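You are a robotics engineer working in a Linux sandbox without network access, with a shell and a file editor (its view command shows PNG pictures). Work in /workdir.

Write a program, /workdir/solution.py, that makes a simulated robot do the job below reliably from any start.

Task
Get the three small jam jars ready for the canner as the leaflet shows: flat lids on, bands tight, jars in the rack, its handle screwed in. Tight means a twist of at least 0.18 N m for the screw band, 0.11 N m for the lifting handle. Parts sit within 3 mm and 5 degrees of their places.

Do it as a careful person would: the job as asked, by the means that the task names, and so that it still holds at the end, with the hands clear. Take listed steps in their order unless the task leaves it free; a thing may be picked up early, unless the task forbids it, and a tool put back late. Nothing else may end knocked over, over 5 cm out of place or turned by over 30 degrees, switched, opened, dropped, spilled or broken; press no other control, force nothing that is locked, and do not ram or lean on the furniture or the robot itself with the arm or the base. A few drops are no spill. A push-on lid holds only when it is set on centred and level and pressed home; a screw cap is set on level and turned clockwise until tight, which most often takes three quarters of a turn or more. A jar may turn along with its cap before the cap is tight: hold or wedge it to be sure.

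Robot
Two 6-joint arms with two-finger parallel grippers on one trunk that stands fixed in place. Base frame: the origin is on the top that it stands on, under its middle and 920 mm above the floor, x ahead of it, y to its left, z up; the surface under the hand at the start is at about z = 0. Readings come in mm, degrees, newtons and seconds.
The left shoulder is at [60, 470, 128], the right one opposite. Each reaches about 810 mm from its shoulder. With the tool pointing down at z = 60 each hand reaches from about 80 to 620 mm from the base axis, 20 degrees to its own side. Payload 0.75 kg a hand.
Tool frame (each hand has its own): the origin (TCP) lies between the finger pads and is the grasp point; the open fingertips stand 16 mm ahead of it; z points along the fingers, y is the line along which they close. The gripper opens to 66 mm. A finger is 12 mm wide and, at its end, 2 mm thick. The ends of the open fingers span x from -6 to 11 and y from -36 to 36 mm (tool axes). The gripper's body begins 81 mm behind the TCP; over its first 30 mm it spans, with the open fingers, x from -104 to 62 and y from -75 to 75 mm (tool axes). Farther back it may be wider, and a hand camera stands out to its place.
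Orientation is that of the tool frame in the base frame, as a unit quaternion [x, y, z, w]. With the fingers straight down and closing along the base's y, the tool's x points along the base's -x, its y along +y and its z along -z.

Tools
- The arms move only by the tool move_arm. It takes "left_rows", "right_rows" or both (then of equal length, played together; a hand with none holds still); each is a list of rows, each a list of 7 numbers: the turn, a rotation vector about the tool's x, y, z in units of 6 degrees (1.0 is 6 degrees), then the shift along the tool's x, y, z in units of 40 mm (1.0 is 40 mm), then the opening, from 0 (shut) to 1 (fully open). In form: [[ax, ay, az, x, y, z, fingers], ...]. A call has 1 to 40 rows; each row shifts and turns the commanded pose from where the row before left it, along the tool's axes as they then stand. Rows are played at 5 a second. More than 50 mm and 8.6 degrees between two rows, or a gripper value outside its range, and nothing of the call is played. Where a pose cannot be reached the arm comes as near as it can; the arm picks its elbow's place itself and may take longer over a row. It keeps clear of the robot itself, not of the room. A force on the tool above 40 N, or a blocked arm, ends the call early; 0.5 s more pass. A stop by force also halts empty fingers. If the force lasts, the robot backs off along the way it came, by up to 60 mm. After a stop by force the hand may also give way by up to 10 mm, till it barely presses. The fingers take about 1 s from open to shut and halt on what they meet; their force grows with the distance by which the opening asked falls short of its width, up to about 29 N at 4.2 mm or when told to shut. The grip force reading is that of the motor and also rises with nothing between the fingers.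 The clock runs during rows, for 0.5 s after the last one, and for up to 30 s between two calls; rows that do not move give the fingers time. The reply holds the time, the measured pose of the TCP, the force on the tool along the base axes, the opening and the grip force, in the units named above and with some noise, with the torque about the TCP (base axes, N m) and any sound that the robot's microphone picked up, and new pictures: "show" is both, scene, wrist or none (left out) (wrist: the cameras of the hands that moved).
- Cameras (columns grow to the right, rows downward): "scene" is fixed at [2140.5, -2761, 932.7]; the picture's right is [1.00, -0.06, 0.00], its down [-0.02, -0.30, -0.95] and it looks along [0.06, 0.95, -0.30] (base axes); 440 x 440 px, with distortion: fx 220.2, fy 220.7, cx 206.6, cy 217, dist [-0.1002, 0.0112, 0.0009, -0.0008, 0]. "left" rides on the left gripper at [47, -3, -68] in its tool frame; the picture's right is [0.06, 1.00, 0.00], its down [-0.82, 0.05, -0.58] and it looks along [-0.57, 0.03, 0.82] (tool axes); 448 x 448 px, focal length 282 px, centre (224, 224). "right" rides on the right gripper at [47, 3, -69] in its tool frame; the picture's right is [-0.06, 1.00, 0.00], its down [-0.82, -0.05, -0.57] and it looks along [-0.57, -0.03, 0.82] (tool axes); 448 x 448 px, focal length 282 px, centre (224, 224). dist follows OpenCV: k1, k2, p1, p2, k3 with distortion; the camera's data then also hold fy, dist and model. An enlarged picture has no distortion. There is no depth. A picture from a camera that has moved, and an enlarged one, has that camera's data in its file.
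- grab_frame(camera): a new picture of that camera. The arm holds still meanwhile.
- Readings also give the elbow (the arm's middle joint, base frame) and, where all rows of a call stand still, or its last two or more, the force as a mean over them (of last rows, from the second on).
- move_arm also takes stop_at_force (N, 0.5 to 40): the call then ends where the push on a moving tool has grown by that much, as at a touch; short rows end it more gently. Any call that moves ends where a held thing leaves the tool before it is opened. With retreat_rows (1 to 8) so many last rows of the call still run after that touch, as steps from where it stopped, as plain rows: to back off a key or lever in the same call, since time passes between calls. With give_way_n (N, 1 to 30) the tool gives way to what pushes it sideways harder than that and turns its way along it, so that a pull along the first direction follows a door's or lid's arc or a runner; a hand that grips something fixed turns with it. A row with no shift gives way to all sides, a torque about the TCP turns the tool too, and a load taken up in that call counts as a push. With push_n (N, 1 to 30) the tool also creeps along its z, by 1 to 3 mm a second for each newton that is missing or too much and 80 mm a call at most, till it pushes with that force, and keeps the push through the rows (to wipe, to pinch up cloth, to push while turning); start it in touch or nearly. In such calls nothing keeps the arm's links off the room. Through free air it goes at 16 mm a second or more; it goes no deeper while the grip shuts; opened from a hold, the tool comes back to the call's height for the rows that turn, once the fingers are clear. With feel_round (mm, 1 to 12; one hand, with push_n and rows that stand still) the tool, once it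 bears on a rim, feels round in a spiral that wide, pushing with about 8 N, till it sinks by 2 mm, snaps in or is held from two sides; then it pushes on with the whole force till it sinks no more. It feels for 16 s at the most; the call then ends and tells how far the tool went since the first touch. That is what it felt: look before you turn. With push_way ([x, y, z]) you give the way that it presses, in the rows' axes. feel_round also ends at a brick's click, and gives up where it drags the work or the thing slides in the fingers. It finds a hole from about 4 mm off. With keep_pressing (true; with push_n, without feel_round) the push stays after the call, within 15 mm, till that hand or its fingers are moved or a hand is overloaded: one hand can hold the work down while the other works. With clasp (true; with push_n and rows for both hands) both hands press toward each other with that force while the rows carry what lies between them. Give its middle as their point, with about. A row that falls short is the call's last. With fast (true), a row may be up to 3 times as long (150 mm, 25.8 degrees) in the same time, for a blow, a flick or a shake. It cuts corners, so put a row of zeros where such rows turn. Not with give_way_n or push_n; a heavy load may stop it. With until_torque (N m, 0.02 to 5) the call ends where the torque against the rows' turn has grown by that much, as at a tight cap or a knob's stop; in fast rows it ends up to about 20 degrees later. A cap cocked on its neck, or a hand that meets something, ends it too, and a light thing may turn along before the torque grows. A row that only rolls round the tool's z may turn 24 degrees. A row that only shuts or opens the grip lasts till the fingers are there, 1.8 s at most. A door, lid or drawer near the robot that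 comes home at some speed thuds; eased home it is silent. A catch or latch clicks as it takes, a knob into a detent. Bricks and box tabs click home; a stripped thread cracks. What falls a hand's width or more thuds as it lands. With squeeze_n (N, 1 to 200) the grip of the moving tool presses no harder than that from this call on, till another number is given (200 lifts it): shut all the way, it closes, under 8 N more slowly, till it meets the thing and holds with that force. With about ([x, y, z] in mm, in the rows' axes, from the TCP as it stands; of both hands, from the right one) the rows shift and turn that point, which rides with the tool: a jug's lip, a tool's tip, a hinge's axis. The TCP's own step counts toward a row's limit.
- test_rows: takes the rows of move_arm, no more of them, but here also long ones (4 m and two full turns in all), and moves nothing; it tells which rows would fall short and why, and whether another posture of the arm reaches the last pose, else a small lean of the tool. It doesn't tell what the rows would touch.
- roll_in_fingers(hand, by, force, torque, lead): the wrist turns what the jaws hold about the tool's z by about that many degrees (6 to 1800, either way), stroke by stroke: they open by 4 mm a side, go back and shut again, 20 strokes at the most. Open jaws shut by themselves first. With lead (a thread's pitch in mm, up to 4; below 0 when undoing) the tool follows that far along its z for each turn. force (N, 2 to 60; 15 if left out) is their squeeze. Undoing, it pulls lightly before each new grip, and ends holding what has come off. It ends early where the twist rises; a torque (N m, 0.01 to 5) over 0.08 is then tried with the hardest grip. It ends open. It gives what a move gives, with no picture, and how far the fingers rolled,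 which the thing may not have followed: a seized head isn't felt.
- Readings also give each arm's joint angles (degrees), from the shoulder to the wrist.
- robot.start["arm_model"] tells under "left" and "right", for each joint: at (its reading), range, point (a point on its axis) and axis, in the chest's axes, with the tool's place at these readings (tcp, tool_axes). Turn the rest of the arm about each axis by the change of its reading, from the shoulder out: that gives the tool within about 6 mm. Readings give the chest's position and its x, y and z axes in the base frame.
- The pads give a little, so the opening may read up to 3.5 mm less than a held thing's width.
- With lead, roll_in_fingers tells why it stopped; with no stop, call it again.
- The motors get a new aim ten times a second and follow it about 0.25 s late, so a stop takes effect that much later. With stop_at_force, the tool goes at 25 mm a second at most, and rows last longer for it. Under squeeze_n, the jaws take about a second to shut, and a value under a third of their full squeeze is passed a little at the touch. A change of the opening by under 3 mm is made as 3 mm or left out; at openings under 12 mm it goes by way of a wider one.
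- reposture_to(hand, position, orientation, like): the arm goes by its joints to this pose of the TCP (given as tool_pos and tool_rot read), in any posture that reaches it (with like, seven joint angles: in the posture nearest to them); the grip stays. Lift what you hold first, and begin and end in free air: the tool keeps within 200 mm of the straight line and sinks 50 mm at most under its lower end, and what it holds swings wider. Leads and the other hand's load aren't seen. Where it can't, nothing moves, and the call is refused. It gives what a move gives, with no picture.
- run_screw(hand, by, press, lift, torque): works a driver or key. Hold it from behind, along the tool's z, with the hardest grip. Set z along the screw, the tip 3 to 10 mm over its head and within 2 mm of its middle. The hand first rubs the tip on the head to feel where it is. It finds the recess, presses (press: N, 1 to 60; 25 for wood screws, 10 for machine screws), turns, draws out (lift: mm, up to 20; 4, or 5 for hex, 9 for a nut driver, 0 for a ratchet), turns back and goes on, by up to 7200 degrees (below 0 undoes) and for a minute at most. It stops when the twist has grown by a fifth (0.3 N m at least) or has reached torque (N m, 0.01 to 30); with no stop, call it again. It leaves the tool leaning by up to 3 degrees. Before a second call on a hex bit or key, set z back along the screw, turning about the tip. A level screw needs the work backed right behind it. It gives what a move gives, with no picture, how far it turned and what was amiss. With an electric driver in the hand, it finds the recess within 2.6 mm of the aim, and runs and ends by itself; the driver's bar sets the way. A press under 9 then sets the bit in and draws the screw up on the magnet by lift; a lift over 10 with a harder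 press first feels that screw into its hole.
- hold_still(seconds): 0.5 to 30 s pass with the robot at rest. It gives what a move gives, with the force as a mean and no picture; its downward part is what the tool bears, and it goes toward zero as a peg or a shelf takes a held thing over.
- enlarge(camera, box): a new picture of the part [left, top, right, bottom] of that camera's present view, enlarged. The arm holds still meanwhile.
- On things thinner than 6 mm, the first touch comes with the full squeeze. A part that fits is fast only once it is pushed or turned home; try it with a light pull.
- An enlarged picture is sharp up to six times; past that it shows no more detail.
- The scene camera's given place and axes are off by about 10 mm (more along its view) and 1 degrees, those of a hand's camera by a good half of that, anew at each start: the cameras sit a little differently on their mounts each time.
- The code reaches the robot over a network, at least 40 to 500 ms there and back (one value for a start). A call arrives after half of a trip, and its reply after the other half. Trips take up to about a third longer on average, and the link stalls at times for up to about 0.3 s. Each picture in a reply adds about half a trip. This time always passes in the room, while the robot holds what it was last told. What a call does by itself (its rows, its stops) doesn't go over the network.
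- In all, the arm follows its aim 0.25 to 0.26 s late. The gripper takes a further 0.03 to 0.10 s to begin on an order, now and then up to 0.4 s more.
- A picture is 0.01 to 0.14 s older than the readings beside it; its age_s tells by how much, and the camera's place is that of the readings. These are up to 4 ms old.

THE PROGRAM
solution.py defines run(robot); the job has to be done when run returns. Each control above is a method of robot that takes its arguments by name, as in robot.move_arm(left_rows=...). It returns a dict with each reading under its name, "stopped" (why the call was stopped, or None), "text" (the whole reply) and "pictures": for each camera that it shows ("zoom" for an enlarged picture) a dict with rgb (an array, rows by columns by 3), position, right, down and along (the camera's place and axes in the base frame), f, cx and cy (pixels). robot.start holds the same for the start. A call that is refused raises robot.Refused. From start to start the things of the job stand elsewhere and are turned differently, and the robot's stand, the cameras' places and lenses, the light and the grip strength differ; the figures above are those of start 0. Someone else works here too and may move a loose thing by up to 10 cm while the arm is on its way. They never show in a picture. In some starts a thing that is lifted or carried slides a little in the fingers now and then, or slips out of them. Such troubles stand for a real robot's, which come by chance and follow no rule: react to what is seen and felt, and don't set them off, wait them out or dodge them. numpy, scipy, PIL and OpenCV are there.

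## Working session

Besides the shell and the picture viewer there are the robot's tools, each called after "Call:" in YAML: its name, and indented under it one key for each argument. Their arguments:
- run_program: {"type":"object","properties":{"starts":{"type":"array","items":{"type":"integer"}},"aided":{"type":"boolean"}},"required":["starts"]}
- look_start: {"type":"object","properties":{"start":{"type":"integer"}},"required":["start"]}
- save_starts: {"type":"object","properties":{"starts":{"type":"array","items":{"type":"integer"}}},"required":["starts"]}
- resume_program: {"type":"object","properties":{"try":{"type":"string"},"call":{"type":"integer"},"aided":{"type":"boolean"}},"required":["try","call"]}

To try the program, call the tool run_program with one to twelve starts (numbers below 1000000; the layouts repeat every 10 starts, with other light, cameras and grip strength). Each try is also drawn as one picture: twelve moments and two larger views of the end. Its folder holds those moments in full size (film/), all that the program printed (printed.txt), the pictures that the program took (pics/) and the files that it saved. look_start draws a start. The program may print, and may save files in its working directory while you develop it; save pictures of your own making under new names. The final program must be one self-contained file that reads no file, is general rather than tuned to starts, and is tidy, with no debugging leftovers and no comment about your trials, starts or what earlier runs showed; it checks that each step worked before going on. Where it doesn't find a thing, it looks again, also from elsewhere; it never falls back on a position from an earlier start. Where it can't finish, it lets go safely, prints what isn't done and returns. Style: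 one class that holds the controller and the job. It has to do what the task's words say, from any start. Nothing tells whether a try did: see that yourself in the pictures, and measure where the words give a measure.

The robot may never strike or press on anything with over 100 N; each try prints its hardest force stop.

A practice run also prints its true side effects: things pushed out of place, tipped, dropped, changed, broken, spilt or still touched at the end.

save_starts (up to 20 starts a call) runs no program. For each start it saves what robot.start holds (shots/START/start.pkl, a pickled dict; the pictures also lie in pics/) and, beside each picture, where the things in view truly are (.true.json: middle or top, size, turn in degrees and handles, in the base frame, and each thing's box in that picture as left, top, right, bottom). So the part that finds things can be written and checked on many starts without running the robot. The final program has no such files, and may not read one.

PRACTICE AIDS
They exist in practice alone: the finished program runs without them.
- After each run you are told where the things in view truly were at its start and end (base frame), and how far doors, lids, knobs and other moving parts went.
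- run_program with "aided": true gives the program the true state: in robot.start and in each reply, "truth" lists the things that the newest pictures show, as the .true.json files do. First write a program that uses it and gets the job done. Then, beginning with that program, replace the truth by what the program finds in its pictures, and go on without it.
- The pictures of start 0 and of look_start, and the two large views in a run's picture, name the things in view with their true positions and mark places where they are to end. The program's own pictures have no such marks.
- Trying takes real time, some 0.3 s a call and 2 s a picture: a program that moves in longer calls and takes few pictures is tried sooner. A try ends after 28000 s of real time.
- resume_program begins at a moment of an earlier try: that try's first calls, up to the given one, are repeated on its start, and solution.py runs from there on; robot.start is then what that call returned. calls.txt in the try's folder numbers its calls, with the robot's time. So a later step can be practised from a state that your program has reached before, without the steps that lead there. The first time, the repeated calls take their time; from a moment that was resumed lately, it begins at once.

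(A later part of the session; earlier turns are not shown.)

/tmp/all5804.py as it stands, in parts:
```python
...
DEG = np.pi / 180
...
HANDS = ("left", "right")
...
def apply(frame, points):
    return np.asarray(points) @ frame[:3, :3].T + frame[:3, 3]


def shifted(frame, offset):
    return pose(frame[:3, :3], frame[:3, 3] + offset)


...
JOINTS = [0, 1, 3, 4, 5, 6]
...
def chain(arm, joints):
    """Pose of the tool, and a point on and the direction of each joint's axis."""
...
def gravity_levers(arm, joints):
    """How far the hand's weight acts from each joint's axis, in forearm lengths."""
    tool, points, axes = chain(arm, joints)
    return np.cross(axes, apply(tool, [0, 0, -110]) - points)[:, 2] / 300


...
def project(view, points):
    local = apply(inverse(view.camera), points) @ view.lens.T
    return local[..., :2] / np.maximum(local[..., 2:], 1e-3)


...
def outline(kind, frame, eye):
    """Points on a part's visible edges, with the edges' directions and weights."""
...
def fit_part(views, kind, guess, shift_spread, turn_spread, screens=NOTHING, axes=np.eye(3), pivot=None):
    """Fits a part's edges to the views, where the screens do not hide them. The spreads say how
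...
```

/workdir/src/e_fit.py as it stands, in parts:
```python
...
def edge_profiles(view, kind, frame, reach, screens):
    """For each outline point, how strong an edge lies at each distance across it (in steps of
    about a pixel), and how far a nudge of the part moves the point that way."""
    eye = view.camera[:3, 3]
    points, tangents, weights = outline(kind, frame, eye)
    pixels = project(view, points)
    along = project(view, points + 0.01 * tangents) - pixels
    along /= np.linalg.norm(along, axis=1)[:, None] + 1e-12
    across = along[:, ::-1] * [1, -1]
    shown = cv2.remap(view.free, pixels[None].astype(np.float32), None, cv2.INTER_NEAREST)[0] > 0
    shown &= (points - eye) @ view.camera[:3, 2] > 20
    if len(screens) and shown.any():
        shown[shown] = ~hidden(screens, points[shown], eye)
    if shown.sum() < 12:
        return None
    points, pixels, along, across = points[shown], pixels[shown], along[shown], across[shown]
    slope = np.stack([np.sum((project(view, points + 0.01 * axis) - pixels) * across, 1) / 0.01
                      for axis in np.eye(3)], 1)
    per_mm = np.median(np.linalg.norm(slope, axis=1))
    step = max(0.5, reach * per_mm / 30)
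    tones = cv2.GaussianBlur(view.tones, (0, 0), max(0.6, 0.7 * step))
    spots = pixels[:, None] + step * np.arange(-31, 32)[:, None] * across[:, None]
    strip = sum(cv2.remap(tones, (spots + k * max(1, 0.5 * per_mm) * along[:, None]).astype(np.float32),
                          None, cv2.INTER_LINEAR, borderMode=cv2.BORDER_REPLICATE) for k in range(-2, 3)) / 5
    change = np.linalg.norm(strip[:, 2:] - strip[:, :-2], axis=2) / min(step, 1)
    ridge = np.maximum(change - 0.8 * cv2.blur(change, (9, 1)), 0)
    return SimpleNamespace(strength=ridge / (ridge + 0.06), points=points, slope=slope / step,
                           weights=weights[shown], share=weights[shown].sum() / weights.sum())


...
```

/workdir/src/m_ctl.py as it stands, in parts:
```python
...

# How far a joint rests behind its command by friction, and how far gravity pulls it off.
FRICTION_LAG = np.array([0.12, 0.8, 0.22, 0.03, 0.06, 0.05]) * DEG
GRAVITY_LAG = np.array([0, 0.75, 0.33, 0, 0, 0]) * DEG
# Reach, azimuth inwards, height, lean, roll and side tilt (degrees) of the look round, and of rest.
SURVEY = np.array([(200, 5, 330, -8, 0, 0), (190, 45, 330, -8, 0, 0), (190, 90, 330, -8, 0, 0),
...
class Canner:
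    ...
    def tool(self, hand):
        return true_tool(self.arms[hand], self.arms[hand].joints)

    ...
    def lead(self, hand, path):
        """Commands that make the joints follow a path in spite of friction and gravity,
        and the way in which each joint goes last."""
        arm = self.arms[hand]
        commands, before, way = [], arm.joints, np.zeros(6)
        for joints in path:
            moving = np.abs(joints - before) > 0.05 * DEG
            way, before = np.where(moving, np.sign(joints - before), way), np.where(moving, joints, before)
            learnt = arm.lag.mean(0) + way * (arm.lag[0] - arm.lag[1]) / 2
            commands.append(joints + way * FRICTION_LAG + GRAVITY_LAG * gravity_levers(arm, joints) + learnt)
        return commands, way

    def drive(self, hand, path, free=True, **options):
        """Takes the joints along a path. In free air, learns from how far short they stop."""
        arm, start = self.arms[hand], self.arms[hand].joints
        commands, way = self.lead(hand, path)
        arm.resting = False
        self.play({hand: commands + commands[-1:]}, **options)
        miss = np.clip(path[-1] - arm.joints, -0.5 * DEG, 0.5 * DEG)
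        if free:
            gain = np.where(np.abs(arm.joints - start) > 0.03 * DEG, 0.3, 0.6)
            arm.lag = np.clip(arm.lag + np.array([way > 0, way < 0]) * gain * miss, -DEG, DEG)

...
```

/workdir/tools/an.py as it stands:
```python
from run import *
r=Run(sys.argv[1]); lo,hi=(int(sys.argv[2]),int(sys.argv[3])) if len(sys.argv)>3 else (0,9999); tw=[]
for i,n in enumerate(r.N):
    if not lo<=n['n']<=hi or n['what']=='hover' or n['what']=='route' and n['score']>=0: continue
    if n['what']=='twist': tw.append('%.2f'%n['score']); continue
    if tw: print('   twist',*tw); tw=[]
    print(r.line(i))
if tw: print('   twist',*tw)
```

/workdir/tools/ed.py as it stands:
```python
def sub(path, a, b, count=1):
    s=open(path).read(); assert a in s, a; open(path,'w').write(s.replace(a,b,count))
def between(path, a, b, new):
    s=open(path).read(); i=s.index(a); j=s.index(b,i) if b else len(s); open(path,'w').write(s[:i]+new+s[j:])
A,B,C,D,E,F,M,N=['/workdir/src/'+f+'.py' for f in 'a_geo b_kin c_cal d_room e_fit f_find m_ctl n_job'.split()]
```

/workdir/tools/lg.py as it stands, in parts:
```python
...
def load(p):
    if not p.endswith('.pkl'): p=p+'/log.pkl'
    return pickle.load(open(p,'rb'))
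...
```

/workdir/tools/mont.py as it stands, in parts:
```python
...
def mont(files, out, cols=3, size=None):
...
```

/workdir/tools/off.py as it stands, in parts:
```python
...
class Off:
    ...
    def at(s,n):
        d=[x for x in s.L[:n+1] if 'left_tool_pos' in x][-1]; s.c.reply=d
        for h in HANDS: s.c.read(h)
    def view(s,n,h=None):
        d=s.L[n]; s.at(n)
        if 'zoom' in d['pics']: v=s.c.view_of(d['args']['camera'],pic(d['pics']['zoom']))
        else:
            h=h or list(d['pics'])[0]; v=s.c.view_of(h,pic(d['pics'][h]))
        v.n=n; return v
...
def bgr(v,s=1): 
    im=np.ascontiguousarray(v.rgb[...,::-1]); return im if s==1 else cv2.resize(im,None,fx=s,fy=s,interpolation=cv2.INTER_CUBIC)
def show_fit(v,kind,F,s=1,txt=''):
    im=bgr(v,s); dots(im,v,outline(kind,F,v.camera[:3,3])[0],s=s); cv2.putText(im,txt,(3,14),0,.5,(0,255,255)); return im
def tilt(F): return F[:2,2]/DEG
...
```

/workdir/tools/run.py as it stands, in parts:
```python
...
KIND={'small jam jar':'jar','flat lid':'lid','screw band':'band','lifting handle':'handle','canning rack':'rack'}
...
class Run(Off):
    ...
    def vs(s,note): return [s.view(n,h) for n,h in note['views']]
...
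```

```bash
cd /workdir/tools; python3 an.py 025_start61 | tail -8; echo; python3 an.py 025_start62 0 60 | tail -8; echo; python3 an.py 025_start64 100 270; echo; python3 an.py 025_start68 0 40
```

```text
0[11] stock 0.00
4[21] locate jar 0.57 [265.5 191.7 9.2] t0.3 err[-0.3 -0.1 -0.8]/t0 d[ 0.1 -0.1 1.2]
7[29] locate rack 0.62 [254.1 -71.4 -0.4] t0.1 err[-0.5 -0.2 -0.8]/t0 d[-0.4 -0.8 0.3]
9[33] confirm jar 0.58 [265.5 191.8 9.5] t0.3 err[-0.3 0. -0.5]/t0 d[0. 0.1 0.3]
11[42] load jar 0.67 [ 223.3 -107.1 48.6] t0.4 err[-1. 0. -0.4]/t1 d[-0.7 0.7 0. ]
13[45] load jar 0.69 [ 224. -106.6 27.4] t0.7 err[-0.7 0.2 -0.6]/t1 d[ 0.1 -0. -0.1]

0[11] stock 0.00
4[21] locate jar 0.59 [ 132.4 -271.9 10.3] t0.1 err[ 0.3 -0.3 0.3]/t0 d[ 0.1 -0.4 0.6]
7[29] locate rack 0.67 [146.5 -28.1 0.2] t0.1 err[ 0.1 0.3 -0.2]/t0 d[0.1 0.9 1.2]
9[33] confirm jar 0.67 [ 132.6 -271.1 9.7] t0.1 err[ 0.5 0.6 -0.3]/t0 d[ 0.2 0.9 -0.5]
11[55] stock 0.00

30[101] down jar 0.00 [313.9 -68.7 7.6] t0.1 d[ 0.3 0.2 -0.1]
33[112] locate jar 0.66 [313.6 -68.5 7.6] t0.0 err[ 0.1 -0.1 -0.4]/t0 d[-0. 0.4 -0. ]
36[120] locate jar 0.59 [253.3 263.7 4.3] t11.7 err[ 0.5 -0.7 -0.5]/t12 d[ 4.2 -19.6 3.4]
39[128] locate rack 0.62 [265.6 -68.3 0.1] t0.1 err[ 0.1 -0.2 -0.3]/t0 d[0. 0.1 0.5]
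41[132] confirm jar 0.17 [254.4 262. 5.5] t11.7 err[-89.4 -28.4 4.7]/t0 d[ 1.1 -1.8 1.2]
43[150] stock 0.00
47[160] locate jar 0.63 [345.9 296.5 -0.6] t0.1 err[ 0.9 -0.9 -0.6]/t0 d[ 0.5 -0.1 1.4]
50[168] locate rack 0.63 [265.8 -68.3 -0.2] t0.1 err[ 0.3 -0.2 -0.6]/t0 d[ 0.5 -0.7 0.2]
52[172] confirm jar 0.66 [345.8 296.8 -1.6] t0.1 err[ 0.8 -0.6 -1.6]/t0 d[-0.1 0.3 -1. ]
54[180] load jar 0.61 [241.3 -26. 48.4] t0.9 err[ 0.7 -0.6 -0.6]/t0 d[-0.4 0.1 1. ]
56[183] load jar 0.59 [241.6 -25.7 33. ] t0.3 err[-0.1 -1. -0. ]/t1 d[-0.2 0.2 0.3]
57[190] down jar 0.00 [242.8 -27.5 12.8] t0.1 d[ 0.6 -1. 5.1]
58[199] down jar 0.00 [242.9 -27.3 12.9] t0.3 d[ 0.6 -0.8 5.2]
59[208] down jar 0.00 [243.3 -27.3 12.8] t0.1 d[ 1.1 -0.8 5.1]
60[215] down jar 0.00 [242.1 -27.9 12.7] t0.3 d[-0.1 -1.5 5. ]
61[221] down jar 0.00 [242.9 -27.6 13. ] t0.1 d[ 0.6 -1.2 5.3]
62[228] down jar 0.00 [243.3 -27.1 12.7] t0.3 d[ 1.1 -0.6 5. ]
63[233] down jar 0.00 [242.4 -28. 12.8] t0.3 d[ 0.1 -1.5 5.1]
65[240] load jar 0.47 [344. 298.4 22.7] t2.4 err[ 0.4 -0.8 6.7]/t1 d[-1.3 0.9 -0.7]
66[248] down jar 0.00 [347.5 295.7 6. ] t0.6 d[ 1.7 -1.1 7.6]
67[251] down jar 0.00 [347.5 296. 5.9] t0.6 d[ 1.8 -0.8 7.5]
68[258] down jar 0.00 [348.5 296.9 5.6] t0.5 d[2.7 0.2 7.2]
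69[262] down jar 0.00 [346.2 296.8 5.5] t0.6 d[0.4 0. 7.1]
70[265] down jar 0.00 [347.8 294.7 5.2] t0.5 d[ 2. -2.1 6.8]
71[268] down jar 0.00 [347.3 297.5 5.1] t0.6 d[1.5 0.8 6.7]

0[11] stock 0.00
4[21] locate jar 0.58 [107. -30.4 -0.2] t0.2 err[ 0.4 0.5 -0.2]/t0 d[-0.9 9.2 -0.5]
7[29] locate rack 0.70 [238.2 -74.9 0.2] t0.1 err[ 0.3 0.1 -0.2]/t0 d[ 0.2 -0.4 1.1]
9[33] confirm jar 0.33 [104.7 -31. 0.5] t0.2 err[ -2.9 -51. 0.5]/t0 d[-2.3 -0.5 0.7]
```

```bash
cd /workdir/tools && cat > lg2.py <<'E'
# per call: tool pos, opening, force, truth of one kind near the tool
from run import *
r=Run(sys.argv[1]); kind=sys.argv[2]
for d in r.L[int(sys.argv[3]):int(sys.argv[4])]:
    hs=[h for h in HANDS if h+'_rows' in d['args']]; s=''
    for h in hs:
        r.at(d['n']); s+=' %s n%d %s o%.1f F%s'%(h[0],len(d['args'][h+'_rows']),r.c.tool(h)[:3,3].round(1),d[h+'_opening'],np.round(d[h+'_ft_force']))
    tt=[(t['centre'],t['tilt']) for t in d.get('truth',[]) if KIND.get(t['name'])==kind]
    if tt and hs or tt and d['pics']: 
        p=r.c.tool(hs[0] if hs else d['args'].get('camera','left'))[:3,3]; s+=' %s'%(min(tt,key=lambda t:np.linalg.norm(t[0]-p)),)
    print(d['n'],d['call'][:6],' '.join(s.split()),d.get('stopped') or '', 'heard' if 'heard' in d.get('text','') else '')
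E
python3 lg2.py 025_start61 jar 40 58; python3 lg2.py 025_start62 jar 33 42;  python3 lg2.py 025_start64 jar 176 192; python3 lg2.py 025_start64 jar 232 242
```

```text
40 move_a l n30 [ 223.5 -107.8 96.1] o54.6 F[-5. 17. -5.] ([230.0, -109.0, 87.0], 1)  
41 move_a l n1 [ 223.5 -107.9 96.2] o54.6 F[-5. 16. -6.] ([230.0, -109.0, 87.0], 1)  
42 grab_f ([230.0, -109.0, 87.0], 1)  
43 move_a l n3 [ 224. -108.1 74.9] o54.6 F[ 5. -16. -0.] ([230.0, -109.0, 66.0], 1)  
44 move_a l n1 [ 223.9 -108. 74.8] o54.6 F[ 5. -15. -1.] ([230.0, -109.0, 66.0], 1)  
45 grab_f ([230.0, -109.0, 66.0], 1)  
46 move_a l n2 [ 223.7 -107.9 75.6] o54.6 F[-1. 3. -7.] ([230.0, -109.0, 67.0], 1)  
47 move_a l n2 [ 223.1 -109.3 79. ] o54.6 F[ 2. -4. -5.] ([229.0, -111.0, 70.0], 1)  
48 move_a l n2 [ 222.7 -107.7 77.2] o54.6 F[-0. -0. -6.] ([229.0, -109.0, 68.0], 1)  
49 move_a l n2 [ 225.4 -110.3 83.8] o54.6 F[-1. 6. -6.] ([232.0, -112.0, 75.0], 0)  
50 move_a l n2 [ 223.6 -109.5 80.4] o54.6 F[ 5. -16. -1.] ([230.0, -110.0, 72.0], 0)  
51 move_a l n2 [ 223.5 -108. 76.6] o54.6 F[ 6. -18. -1.] ([230.0, -109.0, 68.0], 1)  
52 move_a l n2 [ 224. -109.2 83.8] o54.6 F[ 4. -11. -2.] ([230.0, -110.0, 75.0], 0)  
53 move_a l n2 [ 223.8 -108.2 78.1] o54.6 F[ 1. -6. -4.] ([230.0, -109.0, 69.0], 1)  
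54 repost   
55 repost   
56 repost   
33 grab_f ([208.0, -364.0, 38.0], 0)  
34 move_a r n5 [ 133.3 -270.2 106.5] o66.0 F[-1. 0. 5.] ([126.0, -273.0, 48.0], 0)  
35 move_a r n11 [ 132.3 -271.4 56.9] o66.0 F[-0. 1. 3.] ([126.0, -273.0, 48.0], 0)  
36 move_a r n4 [ 132.2 -271.5 56.8] o55.2 F[0. 2. 6.] ([126.0, -273.0, 48.0], 0)  
37 move_a r n7 [ 132.4 -271.2 99. ] o48.3 F[ 0. 1. -0.] ([126.0, -272.0, 48.0], 1)  
38 repost   
39 repost   
40 move_a r n2 [ 132.6 -271.5 99.1] o48.0 F[-0. 1. 0.] ([126.0, -272.0, 48.0], 1)  
41 move_a r n4 [ 132.9 -271.6 99.2] o66.0 F[-1. 0. -0.] ([126.0, -271.0, 48.0], 0)  
176 move_a l n7 [344.5 297.5 84.3] o54.5 F[ 1. -0. -7.] ([346.0, 301.0, 77.0], 1)  
177 repost   
178 move_a l n20 [241.4 -25.6 94.7] o54.5 F[-4. 12. -3.] ([245.0, -23.0, 87.0], 0)  
179 move_a l n1 [241.4 -25.7 94.8] o54.5 F[-5. 11. -4.] ([245.0, -23.0, 87.0], 0)  
180 grab_f ([245.0, -23.0, 87.0], 0)  
181 move_a l n3 [241.9 -25.1 78.6] o54.5 F[ 4. -11. -1.] ([246.0, -23.0, 71.0], 1)  
182 move_a l n1 [241.9 -25. 78.7] o54.5 F[ 3. -10. -2.] ([246.0, -22.0, 71.0], 1)  
183 grab_f ([246.0, -22.0, 71.0], 1)  
184 move_a l n2 [242. -25.1 78.9] o54.5 F[ 1. -3. -3.] ([246.0, -23.0, 71.0], 1)  
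185 move_a l n2 [242.5 -25.1 79.2] o54.5 F[-0. 1. -4.] ([246.0, -23.0, 72.0], 1)  
186 move_a l n2 [242.8 -25.2 79.4] o54.5 F[-2. 6. -5.] ([246.0, -23.0, 72.0], 1)  
187 move_a l n2 [242.2 -25.6 79.7] o54.5 F[-0. 1. -3.] ([246.0, -23.0, 72.0], 1)  
188 move_a l n2 [242.5 -25.8 79.8] o54.5 F[-0. 1. -2.] ([246.0, -23.0, 72.0], 1)  
189 move_a l n2 [242.6 -25.8 80.1] o54.5 F[ 2. -9. -4.] ([246.0, -23.0, 73.0], 1)  
190 move_a l n15 [243.2 -26.8 58.9] o54.5 F[ 2. -3. 16.] ([247.0, -24.0, 46.0], 0)  
191 move_a l n4 [242.6 -24.9 72.6] o54.5 F[ 1. -1. -6.] ([246.0, -22.0, 60.0], 1)  
232 move_a l n2 [241.2 -26.7 80.5] o54.5 F[-1. 1. -3.] ([245.0, -24.0, 68.0], 1)  
233 move_a l n15 [242.6 -27.2 58.9] o54.5 F[ 0. -2. 16.] ([246.0, -24.0, 46.0], 0)  
234 repost   
235 repost   
236 repost   
237 move_a l n22 [345.9 297.7 89.8] o54.5 F[ 7. -4. -2.] ([348.0, 301.0, 75.0], 1)  
238 move_a l n4 [345.2 297.6 70.4] o54.5 F[ 0. -0. 1.] ([347.0, 301.0, 55.0], 1)  
239 move_a l n1 [345.1 297.8 69.9] o54.5 F[ 1. -0. 1.] ([347.0, 302.0, 55.0], 1)  
240 grab_f ([347.0, 302.0, 54.0], 1)  
241 move_a l n2 [345.7 297.6 73.4] o54.5 F[ 6. -4. -3.] ([348.0, 301.0, 58.0], 1)  
```

```bash
cd /workdir/tools && cat res.py; python3 res.py 025_start61 36 54
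```

```text
from run import *
r=Run(sys.argv[1]); lo,hi=int(sys.argv[2]),int(sys.argv[3]); step=int(sys.argv[4]) if len(sys.argv)>4 else 1
L=r.L
for n in range(lo,min(hi+1,len(L)-1),step):
    d=L[n]
    if 'left_tool_pos' not in d: continue
    hs=[h for h in HANDS if h+'_rows' in d['args']]
    for h in hs:
        q=np.array(d[h+'_joint angles'])[JOINTS]; cmd=L[n+1]['before'][h]/DEG
        extra=[l for l in d['text'].split('\n') if not any(l.startswith(k) for k in ('left_','right_','time_s','chest','truth'))]
        print(n,'%.0f'%d['time_s'],h[0],len(d['args'][h+'_rows']),'q',q.round(1),'cmd-q',(cmd-q).round(1),'F',np.round(d[h+'_ft_force']),' '.join(extra)[:60])
36 117 l 2 q [ 51.9   1.1 123.9   4.6  43.4  -9.1] cmd-q [-0.  -0.8 -0.4 -0.3 -0.1  0.4] F [-0. -1.  1.] left joints allow a turn about the tool's z of: [160.0, -180
37 119 l 4 q [ 51.9   1.1 123.8   4.4  43.6  -8.9] cmd-q [-0.  -0.8 -0.3 -0.1 -0.3  0.2] F [-2.  2. -1.] left joints allow a turn about the tool's z of: [160.0, -180
38 121 l 7 q [ 51.9  -2.8 120.    4.1  52.   -8.5] cmd-q [-0.1 -2.2 -1.   0.   0.2 -0.1] F [ 0. -0. -8.] left joints allow a turn about the tool's z of: [160.0, -180
40 131 l 30 q [72.9 49.6 36.9  3.9 82.4 -7.3] cmd-q [ 0.1 -0.9 -0.4 -0.  -0.3  0.2] F [-5. 17. -5.] left joints allow a turn about the tool's z of: [160.0, -180
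41 132 l 1 q [72.9 49.7 36.9  3.9 82.4 -7.3] cmd-q [ 0.1 -1.  -0.4 -0.  -0.3  0.2] F [-5. 16. -6.] left joints allow a turn about the tool's z of: [160.0, -180
43 134 l 3 q [73.  49.9 40.3  3.3 79.  -6.9] cmd-q [ 0.1 -2.9 -0.4  0.1  0.1 -0. ] F [  5. -16.  -0.] left joints allow a turn about the tool's z of: [160.0, -180
44 134 l 1 q [73.1 49.9 40.4  3.3 79.  -6.9] cmd-q [ 0.  -2.9 -0.5  0.1  0.1 -0. ] F [  5. -15.  -1.] left joints allow a turn about the tool's z of: [160.0, -180
46 136 l 2 q [73.  49.8 40.5  3.5 78.9 -6.9] cmd-q [-0.2 -3.  -1.3  0.3  0.4 -0.5] F [-1.  3. -7.] left joints allow a turn about the tool's z of: [160.0, -180
47 137 l 2 q [73.  49.8 39.9  3.9 79.2 -7.3] cmd-q [-0.1 -3.  -0.8 -0.1  0.2 -0.1] F [ 2. -4. -5.] left joints allow a turn about the tool's z of: [160.0, -180
48 138 l 2 q [73.  49.8 40.3  3.9 79.3 -7. ] cmd-q [-0.1 -3.2 -0.3 -0.3 -0.2  0. ] F [-0. -0. -6.] left joints allow a turn about the tool's z of: [160.0, -180
49 139 l 2 q [73.  49.6 39.3  3.3 79.3 -7.2] cmd-q [-0.1 -3.1 -0.2  0.1 -0.3 -0.1] F [-1.  6. -6.] left joints allow a turn about the tool's z of: [160.0, -180
50 140 l 2 q [73.  49.7 39.8  3.7 79.3 -7.3] cmd-q [-0.1 -3.2  0.1  0.  -0.2  0.3] F [  5. -16.  -1.] left joints allow a turn about the tool's z of: [160.0, -180
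51 142 l 2 q [73.  49.7 40.5  3.7 78.9 -7. ] cmd-q [-0.1 -3.3 -0.5 -0.2  0.1  0.1] F [  6. -18.  -1.] left joints allow a turn about the tool's z of: [160.0, -180
52 143 l 2 q [73.  49.6 39.4  3.6 79.7 -7. ] cmd-q [-0.1 -3.3 -0.2 -0.2 -0.4 -0.1] F [  4. -11.  -2.] left joints allow a turn about the tool's z of: [160.0, -180
53 144 l 2 q [73.  49.6 40.5  3.6 78.9 -7.4] cmd-q [-0.1 -3.4 -0.6 -0.   0.1  0.1] F [ 1. -6. -4.] left joints allow a turn about the tool's z of: [160.0, -180
```

```bash
cd /workdir/tools && cat > t_.py <<'E'
from run import *
from scipy.optimize import least_squares
allD={}
for name in ['023_start%d'%k for k in (50,51,53,55,57,59)]+['025_start%d'%k for k in (60,61,63,64,65,67,68,69)]:
    r=Run(name); L=r.L; last={}
    for n,d in enumerate(L[:-1]):
        if 'left_tool_pos' not in d: continue
        for h in HANDS:
            q=np.array(d[h+'_joint angles'])[JOINTS]
            if h+'_rows' in d['args'] and h in last and len(d['args'][h+'_rows'])>=4 and not d['stopped'] and n>12 and d[h+'_tool_pos'][2]>95:
                cmd=L[n+1]['before'][h]/DEG; a=r.c.arms[h]
                allD.setdefault((name,h),[]).append(np.r_[q-last[h],cmd-q,gravity_levers(a,q*DEG),abs(d[h+'_opening']-54.6)<1])
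            last[h]=q
for j in (0,1,2,3,4):
    print('joint',j)
    P=[]
    for k,D in allD.items():
        D=np.array(D); D=D[np.abs(D[:,j])>1.5]
        if len(D)<30: continue
        w=np.sign(D[:,j]); lev=D[:,12+j]; ld=D[:,18]; y=D[:,6+j]
        X=np.c_[w,np.ones(len(D)),lev,w*np.abs(lev),ld*lev]
        s=least_squares(lambda p:np.r_[X@p-y,0.05*p],np.zeros(5),loss='cauchy',f_scale=0.15); P.append(np.r_[s.x,1.48*np.median(np.abs(X@s.x-y))])
        if j==1: print('  ',k[0][-2:],k[1][0],len(D),P[-1])
    print('  mean',np.mean(P,0),'sd',np.std(P,0))
E
python3 t_.py
```

```text
joint 0
  mean [ 0.15 -0.    0.    0.    0.    0.11] sd [0.03 0.02 0.   0.   0.   0.03]
joint 1
   50 l 57 [ 0.19  0.27  1.    0.51 -0.05  0.09]
   50 r 67 [0.34 0.27 1.05 0.42 0.28 0.1 ]
   51 r 75 [0.36 0.14 0.93 0.45 0.03 0.11]
   51 l 56 [0.46 0.2  1.04 0.46 0.17 0.14]
   53 r 69 [0.35 0.16 0.9  0.48 0.   0.09]
   53 l 49 [0.17 0.34 1.09 0.56 0.19 0.11]
   55 l 51 [0.2  0.15 0.9  0.56 0.32 0.12]
   55 r 119 [0.22 0.25 1.01 0.5  0.26 0.13]
   57 l 56 [ 0.24  0.2   0.98  0.53 -0.22  0.13]
   57 r 66 [0.34 0.32 1.06 0.43 0.04 0.13]
   59 r 105 [ 0.39  0.15  0.97  0.49 -0.02  0.15]
   59 l 88 [0.15 0.26 1.03 0.54 0.12 0.15]
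   60 l 51 [0.15 0.18 0.96 0.53 0.   0.13]
   60 r 49 [0.26 0.31 1.05 0.5  0.03 0.13]
   63 r 47 [0.34 0.14 0.97 0.47 0.   0.13]
   63 l 47 [0.2  0.29 1.04 0.49 0.   0.1 ]
   64 r 68 [0.13 0.13 0.93 0.6  0.   0.12]
   64 l 71 [0.38 0.2  1.   0.46 0.16 0.09]
   65 l 39 [0.23 0.3  1.06 0.54 0.07 0.15]
   65 r 67 [0.15 0.35 1.11 0.57 0.08 0.15]
   67 l 50 [0.22 0.27 1.08 0.54 0.   0.15]
   67 r 52 [0.3  0.29 1.04 0.45 0.03 0.13]
   68 l 52 [0.2  0.07 0.89 0.56 0.29 0.2 ]
   68 r 87 [0.1  0.33 1.06 0.59 0.25 0.17]
   69 r 47 [0.27 0.08 0.94 0.55 0.   0.18]
   69 l 52 [0.08 0.17 0.92 0.62 0.29 0.14]
  mean [0.25 0.22 1.   0.51 0.09 0.13] sd [0.1  0.08 0.06 0.05 0.13 0.03]
joint 2
  mean [ 0.69 -0.21  0.15 -0.31  0.09  0.17] sd [0.65 0.56 0.57 0.64 0.16 0.03]
joint 3
  mean [0.12 0.02 1.25 0.52 0.4  0.12] sd [0.05 0.04 1.19 0.99 1.14 0.02]
joint 4
  mean [ 0.19 -0.    1.08 -0.29  0.17  0.17] sd [0.04 0.02 0.86 0.93 1.6  0.03]
```

```bash
cd /workdir/tools && cat > t_.py <<'E'
from run import *
from scipy.optimize import least_squares
import os
if not os.path.exists('/tmp/lag.pkl'):
  A=[]
  for i,name in enumerate(['023_start%d'%k for k in (50,51,53,55,57,59)]+['025_start%d'%k for k in (60,61,63,64,65,67,68,69)]):
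    r=Run(name); L=r.L; last={}
    for n,d in enumerate(L[:-1]):
        if 'left_tool_pos' not in d: continue
        for h in HANDS:
            q=np.array(d[h+'_joint angles'])[JOINTS]
            if h+'_rows' in d['args'] and h in last and len(d['args'][h+'_rows'])>=4 and not d['stopped'] and n>12 and d[h+'_tool_pos'][2]>70:
                cmd=L[n+1]['before'][h]/DEG; a=r.c.arms[h]; tool,pts,ax=chain(a,q*DEG)
                lv=[np.cross(ax,p-pts)[:,2]/300 for p in (pts[2],pts[4],apply(tool,[0,0,-110]),tool[:3,3])]
                A.append(np.r_[q-last[h],cmd-q,np.concatenate(lv),abs(d[h+'_opening']-54.6)<1,2*i+(h=='left'),len(d['args'][h+'_rows'])])
            last[h]=q
  pickle.dump(np.array(A),open('/tmp/lag.pkl','wb'))
A=pickle.load(open('/tmp/lag.pkl','rb'))
for j in range(6):
    D=A[np.abs(A[:,j])>1.5]; w=np.sign(D[:,j]); e,wr,h,t=[D[:,12+6*k+j] for k in range(4)]; ld=D[:,36]; y=D[:,6+j]
    for full in (0,1):
        def f(p):
            T=p[0]*h+p[1]*ld*t+full*(p[2]*e*(j==1)+p[3]*wr*(j in(1,2)))+p[6]*(1-full)
            return T+w*(p[4]+p[5]*np.abs(T))
        s=least_squares(lambda p:np.r_[f(p)-y,0.05*p],np.ones(7)*.3,loss='cauchy',f_scale=0.15); res=f(s.x)-y
        print(j,len(D),'hand,load,elbow,wrist,fr,frT,c',s.x,'mad %.3f'%(1.48*np.median(np.abs(res))),'arm fr sd %.3f'%np.std([np.median((res*w)[D[:,37]==k]) for k in np.unique(D[:,37])]))
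E
python3 t_.py
```

```text
0 1763 hand,load,elbow,wrist,fr,frT,c [ 0.    0.    0.    0.    0.15  0.   -0.  ] mad 0.123 arm fr sd 0.034
0 1763 hand,load,elbow,wrist,fr,frT,c [0.   0.   0.   0.   0.15 0.   0.  ] mad 0.124 arm fr sd 0.034
1 1783 hand,load,elbow,wrist,fr,frT,c [1.   0.23 0.   0.   0.36 0.52 0.23] mad 0.156 arm fr sd 0.056
1 1783 hand,load,elbow,wrist,fr,frT,c [ 0.87  0.22  0.25 -0.1   0.36  0.52  0.  ] mad 0.155 arm fr sd 0.056
2 1968 hand,load,elbow,wrist,fr,frT,c [ 0.04  0.09  0.   -0.    0.19  0.57 -0.32] mad 0.198 arm fr sd 0.054
2 1968 hand,load,elbow,wrist,fr,frT,c [-0.33  0.11 -0.    0.7   0.2   0.51  0.  ] mad 0.197 arm fr sd 0.053
3 1398 hand,load,elbow,wrist,fr,frT,c [ 1.21  0.52  0.   -0.    0.11  0.49  0.01] mad 0.139 arm fr sd 0.032
3 1398 hand,load,elbow,wrist,fr,frT,c [1.21 0.51 0.   0.   0.1  0.55 0.  ] mad 0.145 arm fr sd 0.032
4 1962 hand,load,elbow,wrist,fr,frT,c [ 0.97  1.09  0.    0.    0.21 -0.39 -0.01] mad 0.183 arm fr sd 0.033
4 1962 hand,load,elbow,wrist,fr,frT,c [ 1.01  1.35 -0.   -0.    0.19 -0.15  0.  ] mad 0.182 arm fr sd 0.032
5 1774 hand,load,elbow,wrist,fr,frT,c [ 0.06 -0.01 -0.   -0.    0.26  0.   -0.01] mad 0.217 arm fr sd 0.071
5 1774 hand,load,elbow,wrist,fr,frT,c [ 0.06 -0.01 -0.    0.    0.26 -0.    0.  ] mad 0.222 arm fr sd 0.068
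```

```bash
cd /workdir/tools && cat > t_.py <<'E'
from ed import *
between(M,'# How far a joint rests behind','# Reach, azimuth','''# How far a joint rests behind its command: by the arm's weight and by a jar's, for each forearm
# length of lever, and by friction, which grows with that load.
GRAVITY_LAG, JAR_LAG = np.array([[0, 1.0, 0.33, 1.2, 1.0, 0], [0, 0.3, 0.12, 0.7, 1.4, 0]]) * DEG
STEADY_LAG, FRICTION_LAG = np.array([[0, 0.23, 0, 0, 0, 0], [0.14, 0.34, 0.16, 0.05, 0.1, 0.1]]) * DEG
''')
sub(M,'''        commands, before, way = [], arm.joints, np.zeros(6)
''','''        commands, before, way = [], arm.joints, np.zeros(6)
        weight = GRAVITY_LAG + JAR_LAG * (arm.load is not None and "jar" in arm.load.kind)
''')
sub(M,'''            commands.append(joints + way * FRICTION_LAG + GRAVITY_LAG * gravity_levers(arm, joints) + learnt)
''','''            sag = weight * gravity_levers(arm, joints) + STEADY_LAG
            commands.append(joints + sag + way * (FRICTION_LAG + 0.52 * np.abs(sag)) + learnt)
''')
sub(M,'0.03 * DEG, 0.3, 0.6)','0.03 * DEG, 0.15, 0.4)')
sub(E,'''    points, tangents, weights = outline(kind, frame, eye)
    pixels = project(view, points)
''','''    points, tangents, weights = outline(kind, frame, eye)
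    if len(points) < 12:
        return None
    pixels = project(view, points)
''')
E
python3 t_.py; cat > t_.py <<'E'
from run import *
r=Run('025_start64'); ims=[]
for i in (56,65):
    n=r.N[i]; v=r.vs(n)[0]; G=n['extra']
    ims.append(show_fit(v,'jar',n['frame'],txt='%.2f'%n['score']))
    for dz in (0,3,6,9,12):
        g=shifted(G,dz*v.tool[:3,2]); F,s=fit_part([v],'jar',g,[2,.3,2.5],[.005,.08,0],axes=v.tool[:3,:3],pivot=48)
        print(i,dz,(F[:3,3]-G[:3,3]).round(1),tilt(F),'%.2f'%s)
    if i==65: ims.append(show_fit(v,'jar',shifted(G,7*v.tool[:3,2])))
r=Run('025_start66'); ims.append(bgr(r.view(len(r.L)-1)))
mont(ims,'../v/a.png',4,448)
E
python3 t_.py
```

```text
56 0 [-0.2  0.2  0.3] [ 0.19 -0.27] 0.59
56 3 [-0.2  0.2  0.3] [ 0.18 -0.27] 0.59
56 6 [-0.1  0.2  0.3] [ 0.17 -0.28] 0.57
56 9 [-0.3  0.5 -0.6] [ 1.02 -2.95] 0.50
56 12 [-0.4  1.  -7.7] [ 1.15 -1.93] 0.42
65 0 [-0.2  0.1  0.8] [ 0.74 -0.29] 0.49
65 3 [-0.8  0.6 -8.1] [ 1.68 -1.09] 0.64
65 6 [-0.8  0.6 -8.1] [ 1.68 -1.09] 0.65
65 9 [-0.8  0.6 -8.1] [ 1.68 -1.1 ] 0.66
65 12 [-0.8  0.6 -8.1] [ 1.68 -1.1 ] 0.65
```

View /workdir/v/a.png

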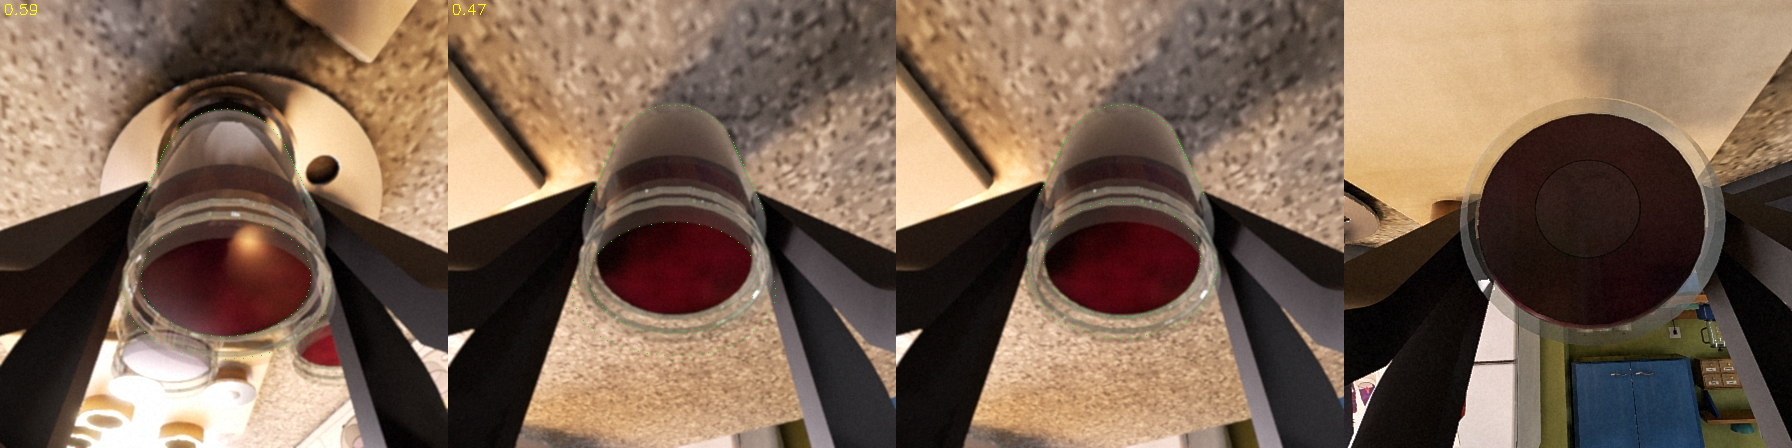

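```bash
cd /workdir/tools && cat > t_.py <<'E'
from run import *
ims={'lid':[],'band':[],'handle':[]}
for s in (60,62,63,64,65,67,68,69):
    r=Run('025_start%d'%s)
    for i,n in enumerate(r.N):
        if n['what']=='close' and n['views'] and (n['extra']['tilt']>8 or s==67 and n['kind']=='lid' and n['extra']['centre'][0]>200):
            for v in r.vs(n)[:2]:
                im=bgr(v); cv2.putText(im,'%d:%d t%d z%d'%(s,i,n['extra']['tilt'],n['extra']['centre'][2]),(3,28),0,1,(0,255,255),2); ims[n['kind']].append(im)
for k in ims: print(k,len(ims[k])); mont(ims[k],'../v/%s.png'%k,6,300)
E
python3 t_.py
```

```text
lid 22
band 24
handle 16
```

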